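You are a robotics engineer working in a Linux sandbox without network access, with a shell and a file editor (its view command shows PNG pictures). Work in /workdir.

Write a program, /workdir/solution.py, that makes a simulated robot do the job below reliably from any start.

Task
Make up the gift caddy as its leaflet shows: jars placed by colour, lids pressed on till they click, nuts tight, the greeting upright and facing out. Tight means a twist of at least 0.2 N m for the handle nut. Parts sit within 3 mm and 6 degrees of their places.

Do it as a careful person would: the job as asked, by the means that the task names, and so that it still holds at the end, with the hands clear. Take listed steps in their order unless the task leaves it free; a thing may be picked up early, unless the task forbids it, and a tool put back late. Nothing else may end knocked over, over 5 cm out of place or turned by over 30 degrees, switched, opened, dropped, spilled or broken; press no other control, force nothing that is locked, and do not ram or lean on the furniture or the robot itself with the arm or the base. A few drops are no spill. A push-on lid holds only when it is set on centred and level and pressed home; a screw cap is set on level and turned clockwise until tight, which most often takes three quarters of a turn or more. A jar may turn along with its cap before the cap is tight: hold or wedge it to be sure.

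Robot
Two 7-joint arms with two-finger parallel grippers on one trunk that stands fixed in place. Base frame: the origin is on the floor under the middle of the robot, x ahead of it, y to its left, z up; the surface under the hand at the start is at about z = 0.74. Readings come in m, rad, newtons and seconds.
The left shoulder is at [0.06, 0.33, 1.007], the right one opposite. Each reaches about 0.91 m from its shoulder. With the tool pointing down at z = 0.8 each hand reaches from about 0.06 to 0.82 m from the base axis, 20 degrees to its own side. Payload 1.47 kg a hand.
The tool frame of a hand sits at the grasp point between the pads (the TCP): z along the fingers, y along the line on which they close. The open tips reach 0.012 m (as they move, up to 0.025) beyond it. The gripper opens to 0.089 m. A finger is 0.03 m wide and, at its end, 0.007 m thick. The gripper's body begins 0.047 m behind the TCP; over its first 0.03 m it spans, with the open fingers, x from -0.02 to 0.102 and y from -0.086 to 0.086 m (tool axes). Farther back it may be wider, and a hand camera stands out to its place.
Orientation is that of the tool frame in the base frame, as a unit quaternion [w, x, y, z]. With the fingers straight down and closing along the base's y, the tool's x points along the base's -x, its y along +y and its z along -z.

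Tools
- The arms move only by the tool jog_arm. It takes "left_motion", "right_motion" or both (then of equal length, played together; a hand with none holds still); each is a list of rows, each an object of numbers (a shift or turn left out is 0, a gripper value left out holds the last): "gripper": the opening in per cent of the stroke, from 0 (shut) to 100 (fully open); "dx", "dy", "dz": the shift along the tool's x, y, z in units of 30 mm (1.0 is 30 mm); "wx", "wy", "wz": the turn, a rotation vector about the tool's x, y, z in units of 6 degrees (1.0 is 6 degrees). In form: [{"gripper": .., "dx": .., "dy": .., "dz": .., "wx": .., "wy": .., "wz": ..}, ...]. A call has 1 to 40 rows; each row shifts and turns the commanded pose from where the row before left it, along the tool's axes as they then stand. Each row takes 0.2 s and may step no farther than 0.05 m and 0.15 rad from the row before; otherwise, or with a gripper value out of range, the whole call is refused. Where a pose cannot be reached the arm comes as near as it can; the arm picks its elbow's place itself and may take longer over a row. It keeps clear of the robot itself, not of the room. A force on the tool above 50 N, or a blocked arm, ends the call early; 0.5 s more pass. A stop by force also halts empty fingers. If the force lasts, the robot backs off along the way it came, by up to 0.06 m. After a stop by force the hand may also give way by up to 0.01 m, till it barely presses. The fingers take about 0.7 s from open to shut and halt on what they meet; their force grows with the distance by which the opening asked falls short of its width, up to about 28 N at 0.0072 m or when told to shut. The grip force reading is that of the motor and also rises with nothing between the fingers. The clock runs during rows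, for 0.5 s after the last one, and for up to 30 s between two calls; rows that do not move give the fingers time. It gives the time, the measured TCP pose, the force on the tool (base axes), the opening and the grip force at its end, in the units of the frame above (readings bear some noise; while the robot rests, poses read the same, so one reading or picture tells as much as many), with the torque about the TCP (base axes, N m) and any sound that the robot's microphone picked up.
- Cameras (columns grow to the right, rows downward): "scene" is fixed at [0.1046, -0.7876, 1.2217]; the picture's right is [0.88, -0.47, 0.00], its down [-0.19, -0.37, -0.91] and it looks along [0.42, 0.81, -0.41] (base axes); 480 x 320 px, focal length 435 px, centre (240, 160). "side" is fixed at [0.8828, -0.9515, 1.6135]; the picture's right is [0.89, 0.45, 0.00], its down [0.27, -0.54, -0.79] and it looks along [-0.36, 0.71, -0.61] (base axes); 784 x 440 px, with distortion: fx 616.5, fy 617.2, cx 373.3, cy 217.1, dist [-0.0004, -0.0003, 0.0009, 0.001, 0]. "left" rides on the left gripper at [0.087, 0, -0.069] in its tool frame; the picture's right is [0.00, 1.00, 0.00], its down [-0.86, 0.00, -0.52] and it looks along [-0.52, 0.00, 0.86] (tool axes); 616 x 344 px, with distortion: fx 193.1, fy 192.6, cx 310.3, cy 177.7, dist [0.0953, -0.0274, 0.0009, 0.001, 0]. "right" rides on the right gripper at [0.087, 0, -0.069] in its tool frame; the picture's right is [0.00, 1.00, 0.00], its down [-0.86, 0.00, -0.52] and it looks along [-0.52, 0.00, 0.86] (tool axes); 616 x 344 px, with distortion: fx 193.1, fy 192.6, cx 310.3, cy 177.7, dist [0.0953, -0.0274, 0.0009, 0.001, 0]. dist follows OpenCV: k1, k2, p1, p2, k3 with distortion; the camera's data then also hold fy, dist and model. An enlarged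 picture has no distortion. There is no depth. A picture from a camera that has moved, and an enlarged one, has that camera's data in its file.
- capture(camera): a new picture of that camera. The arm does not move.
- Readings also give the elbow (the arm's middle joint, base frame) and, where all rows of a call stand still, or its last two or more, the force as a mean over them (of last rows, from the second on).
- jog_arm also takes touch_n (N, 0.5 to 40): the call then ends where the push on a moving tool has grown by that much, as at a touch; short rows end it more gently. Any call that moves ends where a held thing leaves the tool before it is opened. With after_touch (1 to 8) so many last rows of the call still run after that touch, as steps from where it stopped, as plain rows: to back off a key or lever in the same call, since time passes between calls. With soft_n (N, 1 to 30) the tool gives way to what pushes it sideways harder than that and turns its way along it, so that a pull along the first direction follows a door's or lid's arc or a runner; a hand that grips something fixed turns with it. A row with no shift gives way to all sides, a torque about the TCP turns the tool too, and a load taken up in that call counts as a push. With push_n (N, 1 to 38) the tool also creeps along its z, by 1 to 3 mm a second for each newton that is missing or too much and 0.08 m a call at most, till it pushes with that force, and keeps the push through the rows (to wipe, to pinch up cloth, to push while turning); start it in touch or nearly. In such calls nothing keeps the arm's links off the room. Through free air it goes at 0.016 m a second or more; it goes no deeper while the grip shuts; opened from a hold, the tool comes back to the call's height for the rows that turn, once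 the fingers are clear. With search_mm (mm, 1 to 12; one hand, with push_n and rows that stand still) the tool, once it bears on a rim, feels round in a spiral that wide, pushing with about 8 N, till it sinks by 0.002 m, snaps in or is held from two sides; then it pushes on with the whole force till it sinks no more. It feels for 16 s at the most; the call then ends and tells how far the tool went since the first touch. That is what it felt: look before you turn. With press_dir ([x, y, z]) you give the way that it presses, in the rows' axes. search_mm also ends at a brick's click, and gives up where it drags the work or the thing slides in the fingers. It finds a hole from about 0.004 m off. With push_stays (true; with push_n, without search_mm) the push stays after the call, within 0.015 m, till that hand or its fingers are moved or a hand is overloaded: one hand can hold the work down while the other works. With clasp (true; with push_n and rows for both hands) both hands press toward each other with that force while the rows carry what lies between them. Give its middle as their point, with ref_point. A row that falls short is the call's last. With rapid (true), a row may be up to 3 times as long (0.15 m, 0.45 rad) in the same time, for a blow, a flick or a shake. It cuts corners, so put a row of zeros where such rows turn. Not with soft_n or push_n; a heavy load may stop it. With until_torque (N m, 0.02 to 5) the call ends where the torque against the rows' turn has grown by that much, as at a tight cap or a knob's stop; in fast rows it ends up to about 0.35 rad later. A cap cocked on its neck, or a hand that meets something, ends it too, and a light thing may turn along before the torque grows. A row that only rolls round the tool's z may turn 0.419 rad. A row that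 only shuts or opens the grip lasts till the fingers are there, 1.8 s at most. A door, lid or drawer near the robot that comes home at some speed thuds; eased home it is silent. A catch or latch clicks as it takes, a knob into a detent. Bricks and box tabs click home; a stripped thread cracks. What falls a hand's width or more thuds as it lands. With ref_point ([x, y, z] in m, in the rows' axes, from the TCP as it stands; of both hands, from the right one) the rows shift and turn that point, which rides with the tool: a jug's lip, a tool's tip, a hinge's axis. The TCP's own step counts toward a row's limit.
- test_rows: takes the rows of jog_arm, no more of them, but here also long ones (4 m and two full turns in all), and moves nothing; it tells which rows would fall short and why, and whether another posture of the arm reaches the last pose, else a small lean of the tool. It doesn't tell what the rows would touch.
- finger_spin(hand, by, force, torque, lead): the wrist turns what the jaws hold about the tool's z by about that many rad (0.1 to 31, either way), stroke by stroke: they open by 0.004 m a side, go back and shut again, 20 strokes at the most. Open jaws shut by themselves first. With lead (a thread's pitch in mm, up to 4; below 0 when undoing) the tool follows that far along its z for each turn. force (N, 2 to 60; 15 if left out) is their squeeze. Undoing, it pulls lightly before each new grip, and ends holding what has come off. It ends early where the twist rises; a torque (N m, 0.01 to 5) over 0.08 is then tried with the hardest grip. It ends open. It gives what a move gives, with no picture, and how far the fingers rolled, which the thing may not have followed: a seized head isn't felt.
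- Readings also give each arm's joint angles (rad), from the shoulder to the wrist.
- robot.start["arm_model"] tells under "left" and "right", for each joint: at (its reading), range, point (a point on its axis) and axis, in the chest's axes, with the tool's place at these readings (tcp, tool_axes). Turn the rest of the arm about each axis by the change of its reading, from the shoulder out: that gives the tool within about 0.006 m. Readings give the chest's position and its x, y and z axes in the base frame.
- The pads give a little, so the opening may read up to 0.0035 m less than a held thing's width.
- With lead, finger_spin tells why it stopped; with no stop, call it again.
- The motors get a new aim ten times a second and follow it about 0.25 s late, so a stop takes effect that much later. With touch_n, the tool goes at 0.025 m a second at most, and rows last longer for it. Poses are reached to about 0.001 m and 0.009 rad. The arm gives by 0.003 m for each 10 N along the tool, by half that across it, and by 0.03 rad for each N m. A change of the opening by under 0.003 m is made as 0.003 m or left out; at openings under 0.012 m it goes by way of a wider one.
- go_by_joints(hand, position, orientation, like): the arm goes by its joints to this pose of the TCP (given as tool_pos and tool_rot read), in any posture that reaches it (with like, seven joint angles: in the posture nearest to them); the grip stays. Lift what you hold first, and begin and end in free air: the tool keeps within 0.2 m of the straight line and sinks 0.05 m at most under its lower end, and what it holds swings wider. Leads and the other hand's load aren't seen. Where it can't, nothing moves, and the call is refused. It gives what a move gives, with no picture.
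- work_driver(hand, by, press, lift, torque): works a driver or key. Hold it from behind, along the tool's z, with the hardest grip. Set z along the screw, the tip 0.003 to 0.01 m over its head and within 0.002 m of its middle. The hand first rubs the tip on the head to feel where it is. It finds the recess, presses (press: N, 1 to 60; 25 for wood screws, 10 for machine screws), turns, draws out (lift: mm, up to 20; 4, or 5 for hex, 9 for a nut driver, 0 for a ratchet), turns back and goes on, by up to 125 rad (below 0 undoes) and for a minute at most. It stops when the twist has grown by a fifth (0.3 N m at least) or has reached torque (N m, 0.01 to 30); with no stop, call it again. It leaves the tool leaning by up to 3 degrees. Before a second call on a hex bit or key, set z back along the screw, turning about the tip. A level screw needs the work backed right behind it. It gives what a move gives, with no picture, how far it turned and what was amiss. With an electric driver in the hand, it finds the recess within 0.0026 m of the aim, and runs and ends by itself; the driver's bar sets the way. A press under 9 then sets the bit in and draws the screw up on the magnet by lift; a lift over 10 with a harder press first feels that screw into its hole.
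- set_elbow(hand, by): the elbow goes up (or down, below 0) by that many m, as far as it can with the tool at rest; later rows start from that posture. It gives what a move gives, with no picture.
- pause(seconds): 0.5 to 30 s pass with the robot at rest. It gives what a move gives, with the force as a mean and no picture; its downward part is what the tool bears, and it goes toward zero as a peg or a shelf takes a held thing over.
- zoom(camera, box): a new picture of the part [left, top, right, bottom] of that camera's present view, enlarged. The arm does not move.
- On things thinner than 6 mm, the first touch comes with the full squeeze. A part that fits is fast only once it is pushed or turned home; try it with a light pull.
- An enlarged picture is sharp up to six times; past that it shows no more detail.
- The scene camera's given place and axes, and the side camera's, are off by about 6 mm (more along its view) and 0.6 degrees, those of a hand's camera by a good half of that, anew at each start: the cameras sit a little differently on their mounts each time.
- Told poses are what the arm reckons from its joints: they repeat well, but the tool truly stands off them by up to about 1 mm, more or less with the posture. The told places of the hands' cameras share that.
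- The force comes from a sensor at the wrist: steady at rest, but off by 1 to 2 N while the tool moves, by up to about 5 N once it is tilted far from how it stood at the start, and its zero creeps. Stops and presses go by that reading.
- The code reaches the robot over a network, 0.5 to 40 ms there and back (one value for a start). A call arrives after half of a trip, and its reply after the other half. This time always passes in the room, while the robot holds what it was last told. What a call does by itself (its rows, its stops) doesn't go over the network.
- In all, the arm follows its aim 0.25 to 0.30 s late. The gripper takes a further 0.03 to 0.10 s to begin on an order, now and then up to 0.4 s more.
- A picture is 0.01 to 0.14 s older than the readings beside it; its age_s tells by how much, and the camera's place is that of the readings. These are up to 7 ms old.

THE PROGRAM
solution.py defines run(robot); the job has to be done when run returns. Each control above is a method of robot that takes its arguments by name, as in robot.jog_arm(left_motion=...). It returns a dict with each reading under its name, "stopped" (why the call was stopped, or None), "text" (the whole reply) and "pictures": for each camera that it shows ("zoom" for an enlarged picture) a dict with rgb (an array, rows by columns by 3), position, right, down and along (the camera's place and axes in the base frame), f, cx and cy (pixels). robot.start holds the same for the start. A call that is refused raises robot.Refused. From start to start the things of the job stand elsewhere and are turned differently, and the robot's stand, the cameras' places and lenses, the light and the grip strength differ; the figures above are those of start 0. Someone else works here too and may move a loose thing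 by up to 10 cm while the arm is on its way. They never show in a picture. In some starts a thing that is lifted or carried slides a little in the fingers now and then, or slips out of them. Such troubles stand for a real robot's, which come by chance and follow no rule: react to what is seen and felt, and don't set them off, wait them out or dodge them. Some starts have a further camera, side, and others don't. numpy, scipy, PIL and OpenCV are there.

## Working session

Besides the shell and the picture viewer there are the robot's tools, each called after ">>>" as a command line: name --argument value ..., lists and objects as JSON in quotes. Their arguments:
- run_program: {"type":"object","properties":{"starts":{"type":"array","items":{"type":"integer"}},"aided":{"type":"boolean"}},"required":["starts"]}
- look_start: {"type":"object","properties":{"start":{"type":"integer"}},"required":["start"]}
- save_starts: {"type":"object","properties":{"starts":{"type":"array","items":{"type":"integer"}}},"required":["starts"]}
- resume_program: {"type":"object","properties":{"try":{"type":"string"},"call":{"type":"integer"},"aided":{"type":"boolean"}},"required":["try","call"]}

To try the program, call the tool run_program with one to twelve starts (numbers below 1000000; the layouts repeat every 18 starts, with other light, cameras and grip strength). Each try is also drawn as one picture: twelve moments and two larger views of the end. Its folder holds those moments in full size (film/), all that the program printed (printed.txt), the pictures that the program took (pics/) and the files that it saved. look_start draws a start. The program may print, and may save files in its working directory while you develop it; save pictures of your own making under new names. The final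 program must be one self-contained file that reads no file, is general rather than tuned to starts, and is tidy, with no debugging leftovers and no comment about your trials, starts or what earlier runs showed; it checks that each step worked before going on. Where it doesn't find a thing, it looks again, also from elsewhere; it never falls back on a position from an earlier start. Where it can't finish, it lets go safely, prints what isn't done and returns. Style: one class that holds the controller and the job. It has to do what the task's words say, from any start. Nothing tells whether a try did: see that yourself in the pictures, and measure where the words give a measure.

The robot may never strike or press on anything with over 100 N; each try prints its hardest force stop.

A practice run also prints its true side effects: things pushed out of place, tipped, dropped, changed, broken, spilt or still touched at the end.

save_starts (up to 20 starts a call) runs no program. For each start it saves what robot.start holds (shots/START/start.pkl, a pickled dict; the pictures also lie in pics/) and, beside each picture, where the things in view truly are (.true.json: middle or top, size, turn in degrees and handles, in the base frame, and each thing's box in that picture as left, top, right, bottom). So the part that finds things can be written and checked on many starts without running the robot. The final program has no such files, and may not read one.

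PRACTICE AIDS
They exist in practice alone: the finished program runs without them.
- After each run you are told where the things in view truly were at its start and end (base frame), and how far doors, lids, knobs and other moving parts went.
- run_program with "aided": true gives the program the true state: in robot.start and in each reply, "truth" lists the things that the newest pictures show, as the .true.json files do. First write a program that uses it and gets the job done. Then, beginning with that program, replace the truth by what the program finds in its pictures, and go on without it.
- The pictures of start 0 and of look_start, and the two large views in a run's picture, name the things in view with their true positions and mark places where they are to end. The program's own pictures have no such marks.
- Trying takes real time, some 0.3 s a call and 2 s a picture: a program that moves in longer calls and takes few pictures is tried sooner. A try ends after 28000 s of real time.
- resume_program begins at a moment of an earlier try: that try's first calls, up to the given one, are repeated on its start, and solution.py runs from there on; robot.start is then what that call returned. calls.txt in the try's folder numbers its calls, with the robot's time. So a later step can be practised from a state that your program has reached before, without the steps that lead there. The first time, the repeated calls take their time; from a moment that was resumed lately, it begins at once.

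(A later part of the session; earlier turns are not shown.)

```bash
cd /workdir; cat src/p6_look.py
```

```text
    # ------------------------------------------------------------ looking

    def picture(self, hand, points=None, border=0.012):
        """A picture from the hand's camera, enlarged round the points (base frame) if some are given."""
        lens = self.robot.start["pictures"][hand]
        size = np.array(lens["rgb"].shape[1::-1], float)
        middle, half = size / 2, size / 2
        if points is not None:
            local = carry(inverse(self.tool(hand) @ self.mount[hand]), points)
            flat = np.clip(local[:, :2] / np.maximum(local[:, 2:], 0.02), -1.5, 1.5)
            square = (flat ** 2).sum(1, keepdims=True)
            bent = flat * (1 + lens["dist"][0] * square + lens["dist"][1] * square ** 2)
            pixels = bent * lens["f"] + (lens["cx"], lens["cy"])
            low, high = np.clip([pixels.min(0), pixels.max(0)], 0, size)
            wanted = (high - low) / 2 + border * lens["f"] / max(np.median(local[:, 2]), 0.05)
            half = size / 2 * np.clip((wanted / half).max(), 1 / 6, 1)
            middle = np.clip((low + high) / 2, half, size - half)
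        region = [int(round(v)) for v in (*(middle - half), *(middle + half))]
        shot = self.robot.zoom(camera=hand, box=region)["pictures"]["zoom"]
        if hand not in self.gains:
            self.gains[hand] = white_balance(shot["rgb"])
        axes = Rotation.from_matrix(np.array([shot["right"], shot["down"], shot["along"]]).T).as_matrix()
        tool = pose(self.tool(hand)[:3, 3], axes @ MOUNT[:3, :3].T)
        return make_view(shot, hand, tool, self.mount[hand], self.opening(hand), self.gains[hand])

    def picture_of(self, hand, thing, border=0.012):
        return self.picture(hand, carry(thing.frame, thing.model.hull), border)

    def viewpoints(self, hand, target, distance, pitch):
        """Poses from which the hand's camera faces the target, by their wrist's roll.

        The camera looks straight down at a pitch of 30 degrees, and the tool does at 0.
        """
        inward, found = self.inward(hand, target), []
        for yaw in range(0, 360, 20):
            facing = spin(2, yaw) @ spin(1, pitch) @ DOWN
            sight = (facing @ MOUNT)[:3, :3] @ unit(np.array([0, -0.1, 1]))
            for slant, farther in ((0, 1), (0.2, 1), (0.4, 1), (0.6, 1.1), (0.9, 1.2), (1.3, 1.35)):
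                eye = target - farther * distance * unit(sight - slant * inward)
                frame = pose(eye - facing[:3, :3] @ MOUNT[:3, 3], facing)
                frame = lifted(frame, max(SAFE_Z + 0.035 - frame[2, 3], 0))
                right, down, along = carry(inverse(frame @ MOUNT), target)
                if abs(right) > along or not -0.6 < down / along < 0.25 or stretch(self.chains[hand], frame) > 0.63 \
                        or SIDE[hand] * (frame - self.board.frame)[1, 3] < -0.17:
                    continue
                angles = self.posture(hand, frame)
                if angles is not None and abs(angles[6]) < 2.3 and gap(hand_at(STROKE), frame, self.obstacles()) >= 0.03:
                    found.append((angles[6], frame))
                    break
        return [frame for _, frame in sorted(found, key=lambda entry: entry[0])]

    def free_hand(self, point):
        """The hand that is to look at the point: the nearer one, unless it holds something."""
        return min(HANDS, key=lambda hand: (bool(self.held[hand]), np.linalg.norm(self.chains[hand].points[0] - point)))

    def look_from(self, hand, frames, target, radius):
        """Pictures of what lies within the radius of the target, from those of these poses that the hand gets to."""
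        views = []
        self.make_way(hand)
        if self.opening(hand) < STROKE - 0.01:
            self.set_grip(hand, STROKE)
        for frame in frames:
            if self.route(hand, frame):
                self.travel(hand, frame)
                views.append(self.picture(hand, target + rim(cylinder(radius / MM, (-15, 15)), 0)))
        return views

    def look_round(self, hand, target, radius, distance, shares, pitch=0):
        """Pictures of what lies within the radius of the target, from viewpoints at these shares of the wrist's roll."""
        frames = self.viewpoints(hand, target, distance, pitch)
        chosen = sorted({round(share * (len(frames) - 1)) for share in shares if frames}, reverse=bool(self.joints(hand)[6] > 0))
        return self.look_from(hand, [frames[i] for i in chosen], target, radius)

    def look_at_face(self, thing, side):
        """A picture, if one can be had, of the side of a plate that its x points to (1) or away from (-1)."""
        target = self.middle(thing)
        offers = [(side * unit((frame @ MOUNT)[:3, 3] - target) @ thing.frame[:3, 0], hand, frame)
                  for hand in HANDS if not self.held[hand] for frame in self.viewpoints(hand, target, 0.3, -20)]
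        return [view for facing, hand, frame in sorted(offers, key=lambda offer: offer[0])[-1:] if facing > 0.4
                for view in self.look_from(hand, [frame], target, thing.model.half.max())]

    def overview(self, hand, y, x=0.47):
        """A wide picture from high above the table."""
        facing = spin(2, 180) @ spin(1, 31) @ DOWN
        self.make_way(hand)
        self.travel(hand, pose(np.array([x, y, 1.17]) - facing[:3, :3] @ MOUNT[:3, 3], facing))
        return self.picture(hand)

    def calibrate(self, hand, views):
        """Learn how the hand's camera truly sits, from views of the caddy. Returns all the views, corrected."""
        middle = carry(self.caddy.frame, (0, 0, 0.045))
        views = views + self.look_round(hand, middle, 0.12, 0.29, (0.0, 0.5, 1.0), pitch=0)
        views = views + self.look_round(hand, middle, 0.12, 0.29, (0.25, 0.75), pitch=30)
        for _ in range(2):
            self.mount[hand], frame, found = fit_mount(views, self.caddy.frame, self.obstacles(self.caddy))
            for view in views:
                view.camera = view.tool @ self.mount[hand]
            front, back = (coloured_share(MODELS["holder"].painted, np.array([frame @ spin(2, yaw)]), views, MM)[0]
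                           for yaw in (0, 180))
            self.place_caddy(frame if front >= back else frame @ spin(2, 180))
            if front >= back:
                break
        print("CAL", hand, found, front, back)  # DEV
        if found < 0.55 or len(views) < 3:
            raise RuntimeError("the caddy did not show clearly")
        return views

    def survey(self, attempt):
        """Find the board, the caddy, the leaflet and the parts, and calibrate both cameras. Each attempt looks from elsewhere."""
        wide = {hand: [self.overview(hand, y + 0.04 * attempt, 0.47 + 0.02 * attempt)] for hand, y in (("right", -0.1), ("left", 0.3))}
        views = wide["right"] + wide["left"]
        offers = candidates("board", views, np.array([0.55, 0.05]), 0.3, None)
        if not offers or offers[0][1] < 0.6:
            raise RuntimeError("the board was not found")
        self.board.frame = self.room = offers[0][0]
        self.leaflet.frame = find_leaflet(views, self.board.frame)
        offers = candidates("caddy", views, self.board.frame[:3, 3], 0.35, self.board.frame)
        if not offers or offers[0][1] < 0.3:
            raise RuntimeError("the caddy was not found")
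        self.caddy.frame, _ = fit_pose(self.caddy.model, offers[0][0], views, [], (10, 10, 0.01), (0.01, 0.01, 4), (8, 6, 4, 4, 3, 2, 1))
        views = [view for hand in HANDS for view in self.calibrate(hand, wide[hand])]
        self.board.frame, _ = fit_pose(self.board.model, self.board.frame, views, self.obstacles(),
                                       (10, 10, 0.01), (0.01, 0.01, 2), (10, 8, 6, 4, 2, 1))
        self.room, self.leaflet.frame = self.board.frame, find_leaflet(views, self.board.frame)
        self.racks = [Record(name=f"rack {x}", model=model(rack_shape(spacing)), frame=self.board.frame @ at(x, y, 0))
                      for spacing, x, y in RACKS]
        self.take_stock(wide["right"] + wide["left"])

    def take_stock(self, views=()):
        """Look all over the table for the missing parts, where they stand or lie flat; from more sides while some are left."""
        views = list(views)
        for pitch, shares in ((30, (0.5,)), (10, (0.2, 0.8))):
            for hand, y in (("right", -0.27), ("right", -0.03), ("left", 0.2), ("left", 0.42)):
                if self.missing() and not self.held[hand]:
                    views += self.look_round(hand, carry(self.board.frame, (0.02, y, 0.015)), 0.2, 0.36, shares, pitch)
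            wanted = Counter(thing.kind for thing in self.missing())
            found = find_plates(views, wanted, self.racks, self.obstacles())
            others = self.obstacles() + [(MODELS[kind], frame) for kind, frame in found]
            for kind, frame in found + find_parts(views, wanted, carry(self.board.frame, (0, 0.08, 0)), 0.52, others, self.board.frame):
                thing = next(thing for thing in self.missing() if thing.kind == kind)
                thing.frame = frame
                thing.studied = thing.last_seen is None and kind != "plaque" and lean(frame) < 5 \
                    and abs(beyond(self.board.frame, frame[:3, 3]).max()) > 0.025

    def review(self, spot):
        """Look round the spot from many sides: check what is believed to lie there, and search for what is missing."""
        spot = np.r_[spot[:2], BOARD_TOP + 0.025]
        hand = self.free_hand(spot)
        views = self.look_round(hand, spot, 0.15, 0.27, np.linspace(0, 1, 5)) + self.look_round(hand, spot, 0.15, 0.3, (0.5,), 28)
        if np.linalg.norm(self.middle(self.caddy) - spot) < 0.2 and not self.track(self.caddy, views):
            self.find_caddy()
        doubted = [thing for thing in self.loose() if np.linalg.norm(self.middle(thing) - spot) < 0.14 and not self.confirm(thing, views)]
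        sought = self.missing() + doubted
        for thing in doubted:
            self.lose(thing)
        for thing in sought:
            others = self.obstacles() + self.supports()
            seats = [seat for seat in self.seats(thing) if np.linalg.norm((seat[:3, 3] - spot)[:2]) < 0.14]
            frames = guesses(thing.kind, views, spot, 0.16, others, self.board.frame) + [thing.last_seen] * (thing in doubted)
            thing.frame = locate(thing.kind, frames + seats, views, others, seats)
            print("FOUND", thing.name, thing.frame is not None and ((self.middle(thing) * 1000).round(), round(lean(thing.frame))))  # DEV

    def search(self):
        """Find what is missing: where it was last seen, then all over the table."""
        for thing in self.missing():
            if thing.frame is None and thing.last_seen is not None:
                self.review(carry(thing.last_seen, thing.model.middle))
        if self.missing():
            self.sweeps += 1
            self.take_stock()
        for y, x in product((0.0, 0.2, -0.2, 0.4, -0.36, 0.58), (-0.1, 0.1)):
            if self.missing():
                self.review(carry(self.board.frame, (x, y, 0)))
        if self.missing():
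            raise RuntimeError(f"the {self.missing()[0].kind} is missing")

    def check_board(self):
        """See whether the board has been moved. If so, all that stands on it has gone along and is measured anew."""
        board, hand = self.board, self.free_hand(self.focus)
        views = [self.overview(hand, self.room[1, 3] + SIDE[hand] * y) for y in (0.2, -0.05)]
        _, unmoved = fit_pose(board.model, board.frame, views, [], (3, 3, 0.01), (0.01, 0.01, 0.5), (3, 2, 1, 0.5))
        frame, found = find_moved(board.model, board.frame, [], views)
        print("BOARD", round(unmoved, 2), round(found, 2), show(frame, board.frame))  # DEV
        if found > max(unmoved + 0.1, 0.55):
            for thing in self.loose():
                thing.studied = False
            carried = [thing for thing in self.loose() if beyond(board.frame, self.middle(thing)).max() < 0]
            for thing in (self.caddy, *self.racks, *carried):
                thing.frame = frame @ inverse(board.frame) @ thing.frame
            board.frame = frame
            self.place_caddy(self.caddy.frame)
            self.find_caddy()

    def find_caddy(self):
        """Find the caddy after it has been moved."""
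        middle = self.middle(self.caddy)
        views = self.look_round(self.free_hand(middle), middle, 0.22, 0.33, (0.1, 0.5, 0.9))
        contents = [(thing.model, thing.home) for thing in self.things if thing.home is not None]
        frame, found = find_moved(self.caddy.model, self.caddy.frame, contents, views)
        if not found > 0.66:
            raise RuntimeError("the caddy was not found")
        self.place_caddy(frame)

    def study(self, thing):
        """Measure a thing closely from several sides."""
        middle = self.middle(thing)
        views = self.look_round(self.free_hand(middle), middle, thing.model.half.max(), 0.24, (0.05, 0.35, 0.65, 0.95))
        if thing.kind == "plaque":
            views += self.look_at_face(thing, -1) or self.look_at_face(thing, 1)
        frame = locate(thing.kind, [thing.frame], views, self.obstacles(thing) + self.supports(), self.seats(thing))
        print("STUDY", thing.name, frame is not None and show(frame, thing.frame))  # DEV
        if frame is None:
            self.lose(thing)
            raise RuntimeError(f"the {thing.kind} is not where it was")
        thing.frame, thing.studied = lifted(frame, -min(gap(thing.model, frame, self.supports()), 0)), True

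    def track(self, anchor, views, others=()):
        """Measure the caddy or a rack once more. Returns whether it is where it was believed to be."""
        level = pose(np.r_[anchor.frame[:2, 3], BOARD_TOP]) @ spin(2, heading(anchor.frame))
        frame, found = fit_pose(anchor.model, level, views, self.obstacles(anchor) + list(others), (3, 3, 0.5), (0.05, 0.05, 1),
                                (4, 3, 2, 1, 0.5, 0.3))
        print("TRACK", round(found, 2), show(frame, anchor.frame), end=" ")  # DEV
        there = found > (0.55 if np.linalg.norm((frame - anchor.frame)[:2, 3]) < 1.5 * MM else 0.68)
        if there:
            anchor.frame = frame
            self.place_caddy(self.caddy.frame)
        return there

    def track_caddy(self, views, others=()):
        if not self.track(self.caddy, views, others):
            raise RuntimeError("the caddy is not where it was")

    def confirm(self, thing, views, others=(), height=0.01, tilt=0.01):
        """Measure a resting thing once more. Returns whether it is where it was believed to be."""
        frame, found = fit_pose(thing.model, thing.frame, views, self.obstacles(thing) + list(others), (4, 4, height),
                                (tilt, tilt, 0.01 if thing.kind in ROUND and abs(thing.frame[2, 2]) > 0.99 else 3),
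                                (4, 3, 2, 1, 0.5, 0.3))
        print("CONFIRM", thing.name, round(found, 2), show(frame, thing.frame))  # DEV
        if found > 0.5:
            thing.frame = frame
            if thing.home is not None:
                thing.home = inverse(self.caddy.frame) @ frame
        return found > 0.5

    def watch(self, hand, points, anchor):
        """The other hand's picture of the points, set right by a second one of the anchor."""
        view = self.picture(OTHER[hand], points, 0.02)
        if anchor is not self.board:
            whole = self.picture_of(OTHER[hand], anchor, 0.02)
            found = align(whole, anchor.model, anchor.frame, self.obstacles(anchor) + self.bodies(hand, self.tool(hand)))
            print("ALIGN", round(found, 2), show(whole.camera, view.camera)[-14:], end=" ")  # DEV
            if found < 0.48 and anchor is self.caddy:
                raise RuntimeError("the caddy is not where it was")
            view.camera = whole.camera
        return view

    def measure_load(self, hand, views):
        """Measure how the thing lies in the hand, from the hand's own view and others. Returns whether it has slid."""
        thing, tool = self.held[hand], views[0].tool
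        others = self.obstacles() + [(hand_at(self.opening(each)), self.tool(each)) for each in HANDS]
        in_hand, found = fit_load(thing.model, tool, thing.in_hand, views, others)
        print("HELD", round(found, 2), show(in_hand, thing.in_hand), end=" ")  # DEV
        if found > 0.45:
            thing.in_hand = in_hand
            if thing.kind == "plaque":
                thing.in_hand = inverse(tool) @ right_way("plaque", tool @ in_hand, views, others, trust=1.5)
        slid = max(misplacement(thing.kind, thing.in_hand, inverse(thing.grasp.frame))) > (2.5 + 1.5 * thing.slides) * MM
        if slid:
            thing.slides += 1
            thing.grasp = Record(frame=inverse(thing.in_hand), width=thing.grasp.width, cost=0.0)
        else:
            thing.in_hand = blend(thing.in_hand, inverse(thing.grasp.frame), 0.5)
        return slid

    def sight(self, hand, thing, place):
        """Measure the held thing and what it goes into. Returns whether the plan for it still stands."""
        anchor = place.anchor if place.anchor in (self.board, *self.racks) else self.caddy
        tool, goal = self.tool(hand), self.goal(place)
        load = [(thing.model, tool @ thing.in_hand)]
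        both = np.vstack([carry(frame, thing.model.hull) for frame in (load[0][1], goal)])
        views = [self.picture(hand, both[carry(inverse(tool), both)[:, 0] > min(carry(thing.in_hand, thing.model.hull)[:, 0].max(), 0) - 0.03])]
        if anchor is self.caddy:
            self.track_caddy([*views, self.picture_of(hand, anchor, 0.03)], load)
        elif anchor is not self.board:
            self.track(anchor, [*views, self.picture_of(hand, anchor, 0.03)], load)
        watched = self.watch(hand, both, anchor)
        slid = self.measure_load(hand, [views[0], watched])
        return not slid and stride(goal, self.goal(place), 0.008) < 1
```

```bash
cd /workdir; cat src/p7_plan.py
```

```text
    # ------------------------------------------------------------ planning

    @staticmethod
    def goal(place):
        return place.anchor.frame @ place.home

    def seats(self, thing):
        """The poses at which the thing may sit over a jar's neck or a stud."""
        return [self.goal(place) for place in self.open_places() if place.kind == thing.kind in ("lid", "bar", "nut")]

    @remembered
    def stance(self, hand, thing, grasp, frame, slack):
        """The best way for the hand to have this grasp on the thing while it rests at this pose, or None."""
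        chain, obstacles = self.chains[hand], self.obstacles(thing)
        fingers = hand_at(max(grasp.width + slack, 0.0125))
        offers = []
        for turned in symmetries(thing.kind):
            tool = frame @ turned @ grasp.frame
            if tool[2, 2] > -0.5:
                continue
            wrist, reach = carry(tool, (0, 0, -0.247)), stretch(chain, tool)
            roll = np.arccos(np.clip(unit((wrist - chain.points[0])[:2]) @ unit(tool[:2, 0]), -1, 1))
            beyond_middle = max(-SIDE[hand] * (point[1] - self.board.frame[1, 3]) for point in (wrist, tool[:3, 3]))
            if reach < FULL_STRETCH and beyond_middle < 0.2:
                cost = (roll / 2) ** 4 + 3 * abs(tool[2, 1]) + max(reach - 0.62, 0) * 40 + max(beyond_middle - 0.1, 0) * 10
                offers.append((cost, turned, tool))
        best = None
        for cost, turned, tool in sorted(offers, key=lambda offer: offer[0]):
            if best and cost >= best.cost:
                break
            if gap(fingers, tool, self.supports(), 0.002) < 0.0007:
                continue
            room = gap(fingers, tool, obstacles, 0.009)
            cost += (0.009 - room) * 300
            if room >= self.margin and not (best and cost >= best.cost) \
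                    and self.can_leave(hand, tool, fingers, (thing.model, inverse(grasp.frame)), obstacles):
                best = Record(hand=hand, grasp=grasp, turned=turned, slack=slack, cost=cost)
        return best

    def can_leave(self, hand, tool, fingers, load, obstacles):
        """Whether the arm reaches this pose and can rise from it, both empty and with its load."""
        empty = self.way_out(hand, tool, fingers)
        loaded = self.ladder(hand, tool, SAFE_Z - lowest([(fingers, pose()), load], tool))
        if empty is None or loaded is None or not all(self.can_roll(hand, frame) for frame in (tool, empty[-1], loaded[-1])):
            return False
        drawn_in = [frame for frame in loaded if np.linalg.norm((frame - tool)[:2, 3]) > MM]
        return all(gap(fingers, frame, [*obstacles, (load[0], tool @ load[1])], 0.002) >= self.margin for frame in empty[1:]) \
            and all(gap(fingers, frame, obstacles, 0.002) >= self.margin for frame in loaded[1:]) \
            and all(gap(load[0], frame @ load[1], obstacles, 0.004) >= 0.004 for frame in drawn_in)

    def can_roll(self, hand, frame):
        """Whether the arm reaches the pose with some roll of the wrist to spare."""
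        angles = self.posture(hand, frame)
        return angles is not None and abs(angles[6]) < 2.55

    @remembered
    def free_spots(self, thing):
        """Level spots with room round them, in the board's frame, best first."""
        spots = np.array([(x, y, 0) for x in np.arange(-0.12, 0.13, 0.03) for y in np.arange(-0.33, 0.58, 0.03)])
        points = carry(self.board.frame, spots)
        room = np.min([distance_to(other.shape, carry(inverse(frame), points + 0.01 * UP))
                       for other, frame in self.obstacles(thing)], 0)
        level = np.abs(beyond(self.board.frame, points).max(1)) > thing.model.half[0] + 0.015
        reach = np.linalg.norm(points[:, None] - [chain.points[0] for chain in self.chains.values()], axis=2)
        merit = np.minimum(room, thing.model.half[:2].max() + 0.07) - 0.1 * np.abs(reach.min(1) - 0.55) - 0.03 * reach.max(1)
        chosen = []
        for i in np.argsort(-merit):
            if level[i] and room[i] > thing.model.half[0] + 0.02 and all(np.linalg.norm(spots[i] - spot) > 0.08 for spot in chosen):
                chosen.append(spots[i] + UP * (support(self.board.frame, points[i]) - BOARD_TOP))
        return chosen[:8]

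    def open_rests(self, thing, attitudes):
        """Places on the free spots for the thing in these attitudes: each as it is put down, and as it then lies."""
        model, others, places = thing.model, self.obstacles(thing), []
        for (attitude, settled), spot in product(attitudes, self.free_spots(thing)):
            home, lies = (pose(spot - carry(turned, model.middle) * (1, 1, 0) - UP * lowest([(model, pose())], turned)) @ turned
                          for turned in (attitude, settled))
            outside = beyond(self.board.frame, carry(self.board.frame @ home, model.corners)).max(1)
            if gap(model, self.board.frame @ home, others) > 0.015 and outside.min() * outside.max() > 0:
                places.append(Record(anchor=self.board, home=home, lies=lies, entry=0.01))
        return places

    @remembered
    def rests(self, thing):
        """Places where the thing can be put down and taken anew, best first. A nut may be let tip onto its face."""
        if thing.kind in PLATES:
            homes = [spin(2, yaw) for yaw in ((0, 180) if thing.kind == "plaque" else (0,))]
            return [Record(anchor=rack, home=home, lies=home, entry=0.008) for rack in self.racks for home in homes
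                    if rack.model.half[1] < thing.model.half[1] and gap(thing.model, rack.frame, self.obstacles(thing)) > 0]
        attitudes = [(spin(2, yaw), spin(2, yaw)) for yaw in ((0, 90) if thing.kind == "bar" else (0,))]
        for yaw in range(0, 360, 90):
            if thing.kind in (*JARS, "nut"):
                attitudes.append((spin(2, yaw) @ spin(1, 90),) * 2)
            if thing.kind == "nut":
                attitudes.append((spin(2, yaw) @ spin(1, 45), pose()))
        return self.open_rests(thing, attitudes)

    @remembered
    def meeting(self, giver, thing, grasp, second):
        """Where in the air the thing can pass from this grasp to the second one, by the other hand. None if it cannot."""
        hands = giver, OTHER[giver]
        fingers = hand_at(max(grasp.width + NARROW, 0.0125)), hand_at(second.width + WIDE)
        offers = []
        for turned in symmetries(thing.kind)[::3 if thing.kind in ROUND else 1]:
            tools = grasp.frame, turned @ second.frame
            if all(gap(fingers[i], tools[i] @ pose((0, 0, -back)), [(fingers[1 - i], tools[1 - i])], 0.008) >= 0.008
                   for i, back in ((1, 0), (1, 0.03), (0, 0.03))):
                apart = SIDE[giver] * unit(carry(tools[0], (0, 0, -0.2)) - carry(tools[1], (0, 0, -0.2)))
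                abreast = spin(0, -90) @ inverse(aimed(apart)) @ pose(-thing.model.middle)
                for pitch, yaw in product(range(0, 360, 20), (0, -25, 25)):
                    frame = spin(2, yaw) @ spin(1, pitch) @ abreast
                    pointing = np.array([(frame @ tool)[:3, 2] for tool in tools])
                    if pointing[:, 2].max() < 0.15:
                        cameras = np.array([(frame @ tool)[:3, 0] for tool in tools])
                        cost = pointing[:, 2].sum() + abs(yaw) / 100 - 0.3 * (cameras @ (0.7, 0, 0.7)).sum()
                        offers.append((cost, turned, frame, tools))
        wanting = skyline(self.obstacles(thing))
        spots = carry(self.board.frame, [(x, y, 0) for x in (-0.1, -0.03, 0.04) for y in np.arange(-0.25, 0.26, 0.05)])
        for cost, turned, frame, tools in sorted(offers, key=lambda offer: offer[0])[:24]:
            stops = [(hand, body, frame @ tool @ pose((0, 0, -back)))
                     for hand, body, tool in zip(hands, fingers, tools) for back in (0, APPROACH)]
            points = np.vstack([carry(frame, thing.model.hull), *(carry(tool, body.hull) for _, body, tool in stops)])
            raised = spots + UP * (wanting(points + spots[:, None])[:, None] + 0.012)
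            for spot in raised[np.argsort(raised[:, 2] + 0.2 * np.abs(raised[:, 1]) + 0.2 * np.abs(raised[:, 0] - 0.47))[:9:2]]:
                ends = [(hand, pose(spot) @ tool) for hand, _, tool in stops]
                ends += [(hand, lifted(tool, max(SAFE_Z - lowest([(fingers[1], pose())], tool), 0))) for hand, tool in ends[1::2]]
                if all(stretch(self.chains[hand], tool) < 0.63 and self.can_roll(hand, tool) for hand, tool in ends):
                    return Record(place=None, frame=pose(spot) @ frame, second=second, turned=turned, cost=3 + cost)
        return None

    @remembered
    def best_put(self, hand, thing, grasp, place, depth):
        """What to do with the held thing, so that it reaches its place after so many changes of grasp. None if it cannot."""
        if depth == 0:
            in_hand = inverse(grasp.frame)
            tilt, aside = 90 - abs(lean(in_hand) - 90), np.hypot(*carry(in_hand, thing.model.middle)[:2])
            fit = {"nut": tilt < 3.5 and aside < 2.2 * MM, "lid": tilt < 13}.get(thing.kind, True)
            drop = 3 * MM if thing.kind == "plaque" else 0
            stance = fit and self.stance(hand, thing, grasp, lifted(self.goal(place), drop), NARROW)
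            return Record(**vars(stance), place=place) if stance else None
        for rest in self.rests(thing):
            stance = self.stance(hand, thing, grasp, self.goal(rest), NARROW)
            if stance and stance.cost < 4 and self.best_pick(thing, rest.anchor.frame @ rest.lies, place, depth - 1):
                return Record(**vars(stance), place=rest)
        for second, put in self.best_grasps(OTHER[hand], thing, place, depth - 1):
            meeting = self.meeting(hand, thing, grasp, second)
            if meeting:
                return Record(**{**vars(meeting), "cost": meeting.cost + second.cost + put.cost})
        return None

    @remembered
    def best_grasps(self, hand, thing, place, depth):
        """The grasps from which the hand can bring the thing to its place, each with its put, best first."""
        found = []
        for grasp in grasps(thing.kind):
            put = len(found) < (8 if depth else 24) and self.best_put(hand, thing, grasp, place, depth)
            if put:
                found.append((grasp, put))
        return sorted(found, key=lambda entry: entry[0].cost + entry[1].cost)

    @remembered
    def best_pick(self, thing, frame, place, depth):
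        """How to take the thing from this pose, so that it reaches its place after so many changes of grasp, or None."""
        best, least, count = None, np.inf, 0
        for grasp, hand in product(grasps(thing.kind), HANDS):
            cost = grasp.cost + 0.7 * self.failures[thing.name, hand, id(grasp)]
            if cost >= least or (depth and count >= 4):
                continue
            pick = self.stance(hand, thing, grasp, frame, WIDE) or self.stance(hand, thing, grasp, frame, NARROW)
            cost += pick.cost + (pick.slack == NARROW) if pick else np.inf
            put = cost < least and self.best_put(hand, thing, grasp, place, depth)
            if put:
                count += 1
                if cost + put.cost < least:
                    best, least = Record(**vars(pick), put=put, total=cost + put.cost), cost + put.cost
        return best

    def choose(self, places):
        """The next thing to take and how to take it, or None if none can be brought to its place."""
        self.plans = {}
        pairs = [(thing, place) for place in places for thing in self.loose() if thing.kind == place.kind]
        pairs.sort(key=lambda pair: (not self.seated(*pair, 0.006), np.linalg.norm((pair[0].frame - self.caddy.frame)[:3, 3])))
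        for depth, (thing, place) in product(range(3), pairs):
            pick = self.best_pick(thing, thing.frame, place, depth)
            if pick:
                return thing, pick
        for thing, _ in pairs:
            pick = self.any_pick(thing)
            if pick and self.failures[thing.name] < 2:
                self.failures[thing.name] += 1
                return thing, Record(**vars(pick), put=None, total=0)
        return None

    def any_pick(self, thing):
        """The best way to take hold of the thing, whatever comes after, or None."""
        picks = (self.stance(hand, thing, grasp, thing.frame, NARROW) for grasp in grasps(thing.kind) for hand in HANDS)
        return min(islice(filter(None, picks), 6), key=lambda pick: pick.cost + pick.grasp.cost, default=None)

    def nearer_pose(self):
        """Where the caddy has to stand for its farther stud to be within reach. None if there is no need, or no room."""
        def far_stud(frame):
            return max(min(stretch(chain, frame @ at(0, y, STUD_TOP + 40) @ DOWN) for chain in self.chains.values())
                       for y in (-STUD_Y, STUD_Y))

        now = self.caddy.frame
        if far_stud(now) < FULL_STRETCH - 0.004:
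            return None
        inward = self.inward(self.free_hand(now[:3, 3]), now[:3, 3])
        others = self.obstacles(self.caddy, *(thing for thing in self.things if thing.home is not None))
        moves = product(np.arange(0, 0.15, 0.004), range(-24, 25, 4))
        for shift, yaw in sorted(moves, key=lambda move: max(move[0] / 0.05, abs(move[1]) / 40)):
            goal = pose(shift * inward) @ now @ spin(2, yaw)
            if far_stud(goal) < FULL_STRETCH - 0.01 and beyond(self.board.frame, carry(goal, self.caddy.model.corners)).max() < 0.01:
                clear = all(gap(self.caddy.model, blend(now, goal, share), others) > 0.012 for share in (0.3, 0.6, 1))
                return goal if clear else None
        return None

    def replan(self, hand, thing, places):
        """What to do next with the held thing. If nothing leads on, it is put down wherever that can be done."""
        self.plans = {}
        for depth, place in product(range(3), places):
            put = place.kind == thing.kind and self.best_put(hand, thing, thing.grasp, place, depth)
            if put:
                return put
        return self.put_aside(hand, thing)

    def put_aside(self, hand, thing):
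        """A put for the held thing on any rest, be it just as it hangs in the hand."""
        self.plans = {}
        hanging = [(spin(2, yaw) @ DOWN @ thing.in_hand,) * 2 for yaw in (180, 90, 270)]
        for rest in self.rests(thing) + self.open_rests(thing, hanging):
            stance = self.stance(hand, thing, thing.grasp, self.goal(rest), NARROW)
            if stance:
                return Record(**vars(stance), place=rest)
        raise RuntimeError(f"there is nowhere to put the {thing.kind}")

    def seated(self, thing, place, tolerance):
        """Whether the thing sits in its place, but for the pressing of a lid or the turning of a nut.

        Only a jar has play there; the others' seats keep them from being far aside.
        """
        aside, height = misplacement(thing.kind, thing.frame, self.goal(place))
        return aside < tolerance + (0 if thing.kind in JARS else 6 * MM if thing.kind == "nut" else 2 * MM) \
            and height < tolerance + {"lid": 2 * MM, "nut": MM if thing.fastened else place.entry}.get(thing.kind, 0.5 * MM)
```

```bash
cd /workdir; cat src/p8_steps.py src/p9_run.py; cat dev/tail.py dev/ck.py
```

```text
    # ------------------------------------------------------------ the steps

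    def rise(self, hand):
        """Leave the work gently, and go up above everything."""
        frame, bodies = self.aim[hand], self.bodies(hand)
        if lowest(bodies, frame) < SAFE_Z - 0.005:
            rungs = self.ladder(hand, frame, SAFE_Z - lowest(bodies, frame)) if self.held[hand] \
                else self.way_out(hand, frame, bodies[0][0])
            rungs = rungs or [frame, lifted(frame, 0.05)]
            self.move(hand, *self.through(hand, rungs[1:3], 0.007), *rungs[3:])

    def let_go(self, hand, width):
        self.held[hand] = None
        self.set_grip(hand, max(width + NARROW, 0.0125, self.opening(hand)))

    def grip(self, hand, thing, grasp):
        """Shut the fingers, and check that they have the thing between them."""
        self.set_grip(hand, 0)
        print("GRIP", hand, thing.name, round(self.opening(hand) * 1000, 1), show(self.tool(hand), self.aim[hand]))  # DEV
        if not max(grasp.width - 0.005, MM) < self.opening(hand) < grasp.width + 0.003:
            self.set_grip(hand, grasp.width + NARROW)
            raise RuntimeError(f"the fingers missed the {thing.kind}")
        self.held[hand], thing.grasp, thing.in_hand = thing, grasp, inverse(grasp.frame)
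        thing.slides = thing.troubles = 0

    def come_down(self, hand, thing, rungs):
        """Come down to a resting thing in two stages, with a look before each. rungs() gives the way up from it."""
        self.travel(hand, rungs()[-1], rungs()[:1])
        for level in (carry(thing.frame, thing.model.hull)[:, 2].max() + 0.03, 0):
            if not self.confirm(thing, [self.picture_of(hand, thing, 0.015)]):
                raise RuntimeError(f"the {thing.kind} is not where it was")
            way = [rung for rung in rungs()[::-1]
                   if lowest(self.bodies(hand), rung) >= level and rung[2, 3] < self.aim[hand][2, 3] + MM]
            if way:
                self.creep(hand, *way)

    def fetch(self, thing, pick):
        """Take hold of the thing as planned."""
        hand, grasp = pick.hand, pick.grasp

        def rungs():
            way = self.way_out(hand, thing.frame @ pick.turned @ grasp.frame, hand_at(self.opening(hand)))
            if way is None:
                raise RuntimeError(f"the {thing.kind} is out of reach")
            return way

        self.set_grip(hand, grasp.width + pick.slack)
        self.come_down(hand, thing, rungs)
        self.grip(hand, thing, grasp)
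        thing.frame = thing.frame @ pick.turned

    def stand_by(self, hand, put):
        """Have the other hand watch the place where a thing is to be put."""
        if put is None or put.place is None:
            self.make_way(hand)
        else:
            tool = self.goal(put.place) @ put.turned @ put.grasp.frame
            self.park(OTHER[hand], tool[:3, 3], tool[:3, 1])

    def hand_over(self, giver, thing, meeting):
        """Pass the thing to the other hand in the air."""
        taker, grasp, second = OTHER[giver], thing.grasp, meeting.second

        def target():
            return self.tool(giver) @ thing.in_hand @ meeting.turned @ second.frame

        self.set_grip(taker, second.width + WIDE)
        self.travel(giver, meeting.frame @ grasp.frame)
        self.travel(taker, target() @ pose((0, 0, -APPROACH)), [target()])
        points = carry(self.tool(giver) @ thing.in_hand, thing.model.hull)
        self.measure_load(giver, [self.picture(hand, points, 0.025) for hand in (giver, taker)])
        if stride(self.aim[taker], target() @ pose((0, 0, -APPROACH)), 0.008) > 4 \
                or gap(hand_at(self.opening(taker)), target(), [(hand_at(self.opening(giver)), self.tool(giver))]) < 0.004:
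            self.park(taker)
            return
        try:
            self.creep(taker, target() @ pose((0, 0, -APPROACH)), target(), step=0.005)
            self.held[giver] = None
            self.grip(taker, thing, second)
        except RuntimeError:
            self.held[giver] = thing if thing.frame is not None else None
            self.move(taker, self.aim[taker] @ pose((0, 0, -APPROACH)), step=0.01)
            self.park(taker)
            raise
        self.let_go(giver, grasp.width)
        self.move(giver, self.aim[giver] @ pose((0, 0, -APPROACH)), step=0.01, settle=0)
        self.park(giver)

    def lower(self, hand, goal, entry):
        """Slide the load down to the goal, slowly where it enters and where it lands. Returns whether it went in."""
        marks = [(entry - 0.003, 0.0015), (0.005, 0.004)] if entry > 0.012 else []
        rows = [self.aim[hand]]
        for height, step in marks + [(-0.005, 0.0015)]:
            rows += straight(rows[-1], lifted(goal, height), step)
        stopped = self.jog(hand, rows[1:], touch_n=4)
        print("LOWER", (stopped or "")[:18], show(self.tool(hand), goal), self.state[hand + "_wrist_force"])  # DEV
        return self.tool(hand)[2, 3] - goal[2, 3] < min(0.009, entry - 0.0012)

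    def insert(self, hand, thing, put):
        """Carry the held thing to its place or a rest, and set it in. Returns False if that has to be planned anew."""
        place, hover = put.place, put.place.entry + 0.012

        def target():
            return self.goal(place) @ put.turned @ inverse(thing.in_hand)

        def rungs(goal, height):
            way = self.ladder(hand, lifted(goal, hover), height)
            if way is None:
                raise RuntimeError(f"the place for the {thing.kind} is out of reach")
            return way

        self.stand_by(hand, put)
        points = np.vstack([carry(frame, body.hull) for body, frame in self.bodies(hand, lifted(target(), hover))])
        self.travel(hand, rungs(target(), skyline(self.obstacles())(points))[-1], [target()])
        while self.sight(hand, thing, place):
            goal = pose(self.goal(place)[:3, :2] @ SEARCH[thing.bumps % len(SEARCH)] * MM) @ target()
            height = (self.aim[hand] - goal)[2, 3] - hover
            if height > 0.035:
                self.creep(hand, *rungs(goal, height)[::-1])
                continue
            shift = self.arrive(hand, lifted(goal, place.entry + 0.005))
            if self.lower(hand, shift @ goal, place.entry):
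                return True
            self.move(hand, lifted(self.aim[hand], (goal - self.aim[hand])[2, 3] + hover), step=0.004)
            thing.bumps += 1
            if thing.bumps % len(SEARCH) == 0:
                raise RuntimeError(f"the {thing.kind} does not go in")
        return False

    def deliver(self, hand, thing, put):
        """Set the held thing into its place or onto a rest, fasten it there, let go and look how it sits."""
        place, final = put.place, put.place in self.open_places()
        thing.frame, self.focus = self.tool(hand) @ thing.in_hand, self.goal(place)[:3, 3]
        in_place = final and self.seated(thing, place, 0.002) and (thing.kind == "nut" or thing.kind == "lid" and thing.tries % 3 < 2)
        if not in_place and not self.insert(hand, thing, put):
            return
        thing.tries += final
        frame = self.goal(place) if final else place.anchor.frame @ place.lies
        offset = carry(self.tool(hand) @ thing.in_hand, thing.model.middle) - carry(frame, thing.model.middle)
        thing.frame, thing.studied = pose(offset * (1, 1, 0)) @ frame, not final and place.lies is place.home
        self.let_go(hand, thing.grasp.width)
        if final and thing.kind in FASTENED:
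            (self.press if thing.kind == "lid" else self.tighten)(hand, thing)
        thing.fastened = final
        self.rise(hand)
        if final and thing.kind != "plaque":
            self.look_back(hand, thing)

    def look_back(self, hand, thing):
        """Measure a thing that the hand has just left in the caddy."""
        views = [self.picture_of(hand, self.caddy), self.picture_of(hand, thing)]
        self.track_caddy(views[:1])
        views.append(self.watch(hand, carry(thing.frame, thing.model.hull), self.caddy))
        thing.studied = self.confirm(thing, views, height=2, tilt=0.01 if thing.kind in ROUND else 1)

    def count_in(self, thing, place):
        """Take a thing that sits well in its place as done. Jars and lids are measured once more when all are in."""
        print("DONE", thing.name, (np.array(misplacement(thing.kind, thing.frame, self.goal(place))) * 1000).round(1), show(thing.frame, self.goal(place)))  # DEV
        thing.home, thing.studied, place.thing = inverse(self.caddy.frame) @ thing.frame, False, thing
        self.margin = 2 * MM
        if thing.kind in JARS:
            self.steps[3][self.steps[2].index(place)].anchor = thing

    def inspect(self, places):
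        """Measure from several sides the jars or lids in these places. A lid also tells where its jar stands."""
        middle = carry(self.caddy.frame, (0, 0, 0.05))
        views = self.look_round(self.free_hand(middle), middle, 0.11, 0.27, (0.05, 0.35, 0.65, 0.95), 10)
        self.track_caddy(views)
        for place in places:
            thing = place.thing
            thing.studied = self.confirm(thing, views)
            if not thing.studied:
                place.thing = thing.home = None
                self.lose(thing)
            elif thing.kind == "lid":
                place.anchor.home = thing.home @ inverse(place.home)
        self.place_caddy(self.caddy.frame)

    def centre(self, lid, cell):
        """Bring a jar with its lid on to the middle of its cell. Returns whether it had to be moved."""
        def shift():
            return pose((self.goal(cell) - lid.frame)[:3, 3] * (1, 1, 0))

        self.plans = {}
        pick = np.linalg.norm(shift()[:3, 3]) > (1.1 + 0.3 * lid.tries) * MM and self.any_pick(lid)
        print("CENTRE", (shift()[:3, 3] * 1000).round(1), bool(pick))  # DEV
        if pick:
            lid.tries, lid.studied, way = lid.tries + 1, False, shift()
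            self.make_way(pick.hand)
            self.fetch(lid, pick)
            self.held[pick.hand] = None
            self.arrive(pick.hand, way @ self.tool(pick.hand))
            lid.frame = shift() @ lid.frame
            lid.home = inverse(self.caddy.frame) @ lid.frame
            self.let_go(pick.hand, lid.grasp.width)
            self.rise(pick.hand)
        return bool(pick)

    def draw_in(self):
        """Slide the caddy nearer by one of its posts, if it stands too far off. Returns whether it did."""
        self.plans, goal = {}, self.nearer_pose()
        pick = goal is not None and self.any_pick(self.caddy)
        if pick:
            print("DRAW", show(goal, self.caddy.frame))  # DEV
            self.make_way(pick.hand)
            self.fetch(self.caddy, pick)
            self.held[pick.hand] = None
            self.move(pick.hand, goal @ pick.grasp.frame, step=0.002)
            self.place_caddy(goal)
            self.let_go(pick.hand, pick.grasp.width)
            self.rise(pick.hand)
            self.find_caddy()
        return bool(pick)

    def press(self, hand, lid):
        """Press on a lid with the shut finger tips, harder step by step, till it clicks.

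        Under the load the arm yields away from its shoulder, so each step steers against that.
        """
        top = pose(carry(lid.frame, (0, 0, 0.014 + tip_reach(0)))) @ spin(2, heading(self.aim[hand]) + 180) @ DOWN
        self.move(hand, lifted(self.aim[hand], 0.016), lifted(top, 0.008), step=0.007, settle=0)
        self.set_grip(hand, 0)
        idle, aim, clicked = np.array(self.state[hand + "_wrist_force"]), top, False
        force = np.zeros(3)
        while not clicked and force[2] < 38 and aim[2, 3] > top[2, 3] - 0.04:
            drift = ((self.tool(hand) - top)[:3, 3] - 0.0002 * force) * (1, 1, 0)
            aim = pose(0.001 * self.inward(hand, top[:3, 3]) - 0.7 * drift - 0.004 * UP) @ aim
            stopped = self.jog(hand, self.through(hand, [aim], 0.003) + [aim])
            force, clicked = self.state[hand + "_wrist_force"] - idle, "snap" in self.state.get("heard", "")
            if stopped:
                break
        print("PRESS", stopped, show(aim, top), show(self.tool(hand), top), force.round(1), self.state.get("heard"))  # DEV
        self.move(hand, top, lifted(top, 0.008), step=0.004, settle=0)
        if not clicked:
            raise RuntimeError("the lid did not click")

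    def tighten(self, hand, nut):
        """Screw down the nut that the hand has just let go of, stroke by stroke, till it is tight."""
        height = (self.tool(hand) @ nut.in_hand - nut.frame)[2, 3]
        x, y, _ = self.inward(hand, nut.frame[:3, 3])
        seat = pose(nut.frame[:3, 3] + UP * (0.005 + tip_reach(nut.grasp.width))) @ spin(2, np.degrees(np.arctan2(y, x))) @ DOWN
        fed = lifted(seat, -0.0012)
        for _ in range(22):
            self.move(hand, pose((seat - self.aim[hand])[:3, 3]) @ self.aim[hand], seat, seat @ spin(2, -80), settle=2)
            idle = self.state[hand + "_moment"][2]
            self.set_grip(hand, 0)
            if self.opening(hand) < nut.grasp.width - 0.004:
                break
            stopped = self.jog(hand, self.through(hand, [seat, fed, fed @ spin(2, 80)]), until_torque=0.12)
            print("SPIN", round(height * 1000, 1), (stopped or "")[11:50], np.round(self.state[hand + "_wrist_force"]).astype(int), end=" ")  # DEV
            twist = self.wrench(hand, idle) if stopped else 0
            self.set_grip(hand, nut.grasp.width + NARROW)
            if abs((self.tool(hand) - self.aim[hand])[2, 3]) > 1.5 * MM:
                self.lose_aim(hand)
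            if twist > 0.23:
                if height < 0.003:
                    return
                break
            height -= 160 / 360 * LEAD
        raise RuntimeError("the nut did not come tight")

    def wrench(self, hand, idle):
        """Turn a nut on in small steps while it resists. Returns the greatest twist that it took.

        The fingers bear down on it more and more, which keeps the light caddy from turning along.
        """
        aim, depth, twist = self.aim[hand], 0.0, 0.0
        push = 0.12 * self.inward(hand, aim[:3, 3]) - UP
        for step in range(14):
            if twist > 0.27 or (twist < 0.07 and step > 6):
                break
            aim, depth = aim @ spin(2, 4), min(depth + 0.0012 * (twist > 0.07), 0.0036)
            self.jog(hand, [pose(depth * push) @ aim] * 3)
            twist = max(twist, self.state[hand + "_moment"][2] - idle)
            print("  W", round(self.state[hand + "_moment"][2] - idle, 2), end=" ")  # DEV
        return twist

    def open_places(self):
        """The places that are still empty in the leaflet's earliest unfinished step."""
        for step in self.steps:
            places = [place for place in step if place.thing is None]
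            if places:
                return places
        return []

    def advance(self, places):
        """Do the next thing toward filling these places: carry on what is held, or check, or take, a thing for them."""
        for hand, thing in self.held.items():
            if thing:
                put = thing.put or (self.replan(hand, thing, places) if thing.troubles < 2 else self.put_aside(hand, thing))
                thing.put = None
                print("LEG", self.state["clock"], hand, "handover" if put.place is None else "place" if put.place in places else "rest")  # DEV
                return self.hand_over(hand, thing, put) if put.place is None else self.deliver(hand, thing, put)
        for thing, place in product(self.loose(), places):
            if thing.kind == place.kind and not thing.studied:
                self.focus = self.middle(thing)
                return self.study(thing)
            if thing.kind == place.kind and (thing.fastened or thing.kind not in FASTENED) \
                    and self.seated(thing, place, (1.6 + 0.3 * thing.tries) * MM):
                return self.count_in(thing, place)
        cells, tops = self.steps[2:4]
        below = {"lid": [cell for cell, top in zip(cells, tops) if top.thing is None], "bar": tops}.get(places[0].kind, [])
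        self.focus = self.middle(self.caddy)
        if not all(place.thing.studied for place in below):
            return self.inspect(below)
        if below is tops and sum(self.centre(top.thing, cell) for cell, top in zip(cells, tops)):
            return None
        if (places[0].kind == "nut" or self.margin < MM) and self.draw_in():
            return None
        chosen = self.choose(places)
        if chosen is None:
            self.margin /= 3
            raise RuntimeError(f"the {places[0].kind} cannot be taken")
        thing, pick = chosen
        print("PLAN", self.state["clock"], thing.name, pick.hand, round(lean(inverse(pick.grasp.frame))), round(pick.total, 1))  # DEV
        self.failures[thing.name, pick.hand, id(pick.grasp)] += 1
        self.focus = self.middle(thing)
        self.stand_by(pick.hand, pick.put)
        self.fetch(thing, pick)
        thing.put, thing.fastened = pick.put, False
        return None

    def set_down(self, hand):
        """Lower the load just where it is till it touches something, and let go."""
        thing, frame = self.held[hand], self.aim[hand]
        self.jog(hand, self.through(hand, [lifted(frame, TABLE_TOP - lowest(self.bodies(hand), frame))], 0.005), touch_n=4)
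        thing.frame = self.tool(hand) @ thing.in_hand
        self.lose(thing)
        self.let_go(hand, thing.grasp.width + 0.005)

    def recover(self):
        """After a setback, bring the hands up and find out how things stand."""
        self.in_doubt = True
        for hand, thing in self.held.items():
            if thing and thing.troubles > 3:
                self.set_down(hand)
            if not self.held[hand] and self.opening(hand) < 0.012:
                self.set_grip(hand, 0.0125)
            with suppress(RuntimeError):
                self.rise(hand)
        self.check_board()
        if not self.missing():
            self.review(self.focus)
        self.search()
        for thing in self.things:
            thing.studied = thing.studied and thing.home is None
        self.in_doubt = False

    def finish(self):
        """Put down what is still held, clear the hands away, and tell what isn't done."""
        for hand in HANDS:
            with suppress(RuntimeError):
                for _ in range(3):
                    if thing := self.held[hand]:
                        self.deliver(hand, thing, self.put_aside(hand, thing))
            with suppress(RuntimeError):
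                if self.held[hand]:
                    self.set_down(hand)
            with suppress(RuntimeError):
                self.rise(hand)
                self.park(hand)
        undone = Counter(place.kind for step in self.steps for place in step if place.thing is None)
        print("Not in place:", ", ".join(f"{count} x {kind}" for kind, count in undone.items()) if undone else "nothing")

    def work(self):
        """Do the steps in their order, and try again after a setback, for as long as there is hope."""
        surveyed, upset, setbacks = False, False, 0
        for _ in range(300):
            if not self.open_places() or setbacks > (20 if surveyed else 3) or self.sweeps > 4 or self.margin < 0.03 * MM:
                break
            try:
                if not surveyed:
                    self.survey(setbacks)
                    surveyed = True
                elif upset:
                    self.recover()
                self.search()
                upset = False
                checkpoint(self)  # DEV
                self.advance(self.open_places())
            except (RuntimeError, ValueError) as trouble:
                print("Setback:", trouble)
                print(" @" + ">".join(f.name for f in traceback.extract_tb(trouble.__traceback__)))  # DEV
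                setbacks, upset = setbacks + 1, surveyed
                for thing in filter(None, self.held.values()):
                    thing.troubles, thing.put = thing.troubles + 1, None
        self.finish()


def run(robot):
    CaddyJob(robot).work()


# ---- dev
import pickle, traceback, time, os
np.set_printoptions(suppress=True, linewidth=200)
def show(a, b):
    return str(np.r_[(a[:3, 3] - b[:3, 3]) * 1e3, np.degrees(turn_vector(a @ inverse(b)))].round(1).tolist()).replace(',', '')
def sounds(st):
    return [st['heard']] if st.get('heard') else []
VIEWS = []; LOG = []; TIMES = Counter(); CALLS = Counter()
_picture = CaddyJob.picture
def picture(self, hand, *a, **k):
    v = _picture(self, hand, *a, **k)
    VIEWS.append(dict(hand=hand, f=v.f, cx=v.centre[0] + .5, cy=v.centre[1] + .5, tool=v.tool, opening=self.opening(hand), mount=self.mount[hand], gains=v.gains, call=sum(CALLS.values()),
        world={t.name: t.frame for t in (self.board, self.caddy, self.leaflet, *self.things)},
        held=self.held[hand] and (self.held[hand].name, self.held[hand].in_hand)))
    print(f"[{len(VIEWS)}]", end=" ")
    return v
CaddyJob.picture = picture
class Timed:
    def __init__(s, r): s.r = r; s.start = r.start; s.Refused = r.Refused
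    def __getattr__(s, n):
        def f(**k):
            t = time.time()
            try:
                out = getattr(s.r, n)(**k)
                LOG.append((sum(CALLS.values()) + 1, n, {a: b for a, b in k.items() if 'motion' not in a}, {a: b for a, b in out.items() if a != 'pictures'}))
                for l in sounds(out): print('SOUND', sum(CALLS.values()) + 1, l[:200])
                return out
            finally: TIMES[n] += time.time() - t; CALLS[n] += 1
        return f
def checkpoint(j):
    n = sum(CALLS.values()); print('CK', n, end=' ')
    pickle.dump({**{k: v for k, v in vars(j).items() if k not in ('robot', 'state', 'plans', 'survey')}, 'start': {**j.robot.start, 'pictures': {h: j.robot.start['pictures'][h] for h in HANDS}}, 'calls': n}, open(f'ck_{n}.pkl', 'wb'))
def run(robot):
    robot = Timed(robot); t0 = time.time(); now = robot.start
    if now['clock'] > 5:
        ck = pickle.load(open('/workdir/dev/ck.pkl', 'rb')); robot.start = ck.pop('start'); CALLS['before'] = ck.pop('calls')
        j = CaddyJob(robot); vars(j).update(ck); j.state = now; j.survey = lambda attempt: None
        for t in j.things: t.model = MODELS[t.kind]
        j.room = j.board.frame if j.room is None else j.room; j.board.model = MODELS['board']
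        j.caddy.model = MODELS['caddy']; j.caddy.kind = 'caddy'; j.caddy.home = None
        for step, told in zip(j.steps, STEPS):
            for pl, (k, h, e) in zip(step, told): pl.home, pl.entry = h, e * MM
    else:
        j = CaddyJob(robot)
    try:
        j.work()
    except Exception:
        print(traceback.format_exc()[-700:])
    pickle.dump(LOG, open('log.pkl', 'wb'))
    pickle.dump(VIEWS, open('views.pkl', 'wb'))
    print('END', j.state['clock'], round(time.time() - t0), {k: (CALLS[k], round(v)) for k, v in TIMES.items()})
    print('.' * 40 + '\n' + ' ' * 2500)
# loadck(run,start,call) -> a FakeJob at that checkpoint (kinematic fake robot)
from fake import *
import __main__
for _n in ('Record',): setattr(__main__,_n,globals()[_n])
class U(pickle.Unpickler):
    def find_class(s,m,n):
        if n=='Record': return Record
        return super().find_class(m,n)
def loadck(run,s,call):
    d=f'/workdir/runs/{run}_start{s}'
    ck=U(open(f'{d}/ck_{call}.pkl','rb')).load(); start=ck.pop('start'); ck.pop('calls')
    L=pickle.load(open(d+'/log.pkl','rb')); now=[o for n,c,k,o in L if n<=call and 'left_tool_rot' in o][-1]
    r=Fake(start); r.st={**now,'stopped':None}; j=FakeJob(r); vars(j).update(ck); j.state=r.st; j.out=''
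    for t in j.things: t.model=MODELS[t.kind]
    for t in (j.caddy,j.board,j.leaflet): t.model=MODELS[t.name]
    for step,told in zip(j.steps,STEPS):
        for pl,(k,h,e) in zip(step,told): pl.home,pl.entry=h,e*MM
    if j.room is None: j.room=j.board.frame
    j.caddy.kind='caddy'; j.caddy.home=None
    r.attach(j); r.aim=dict(j.aim); return j
```

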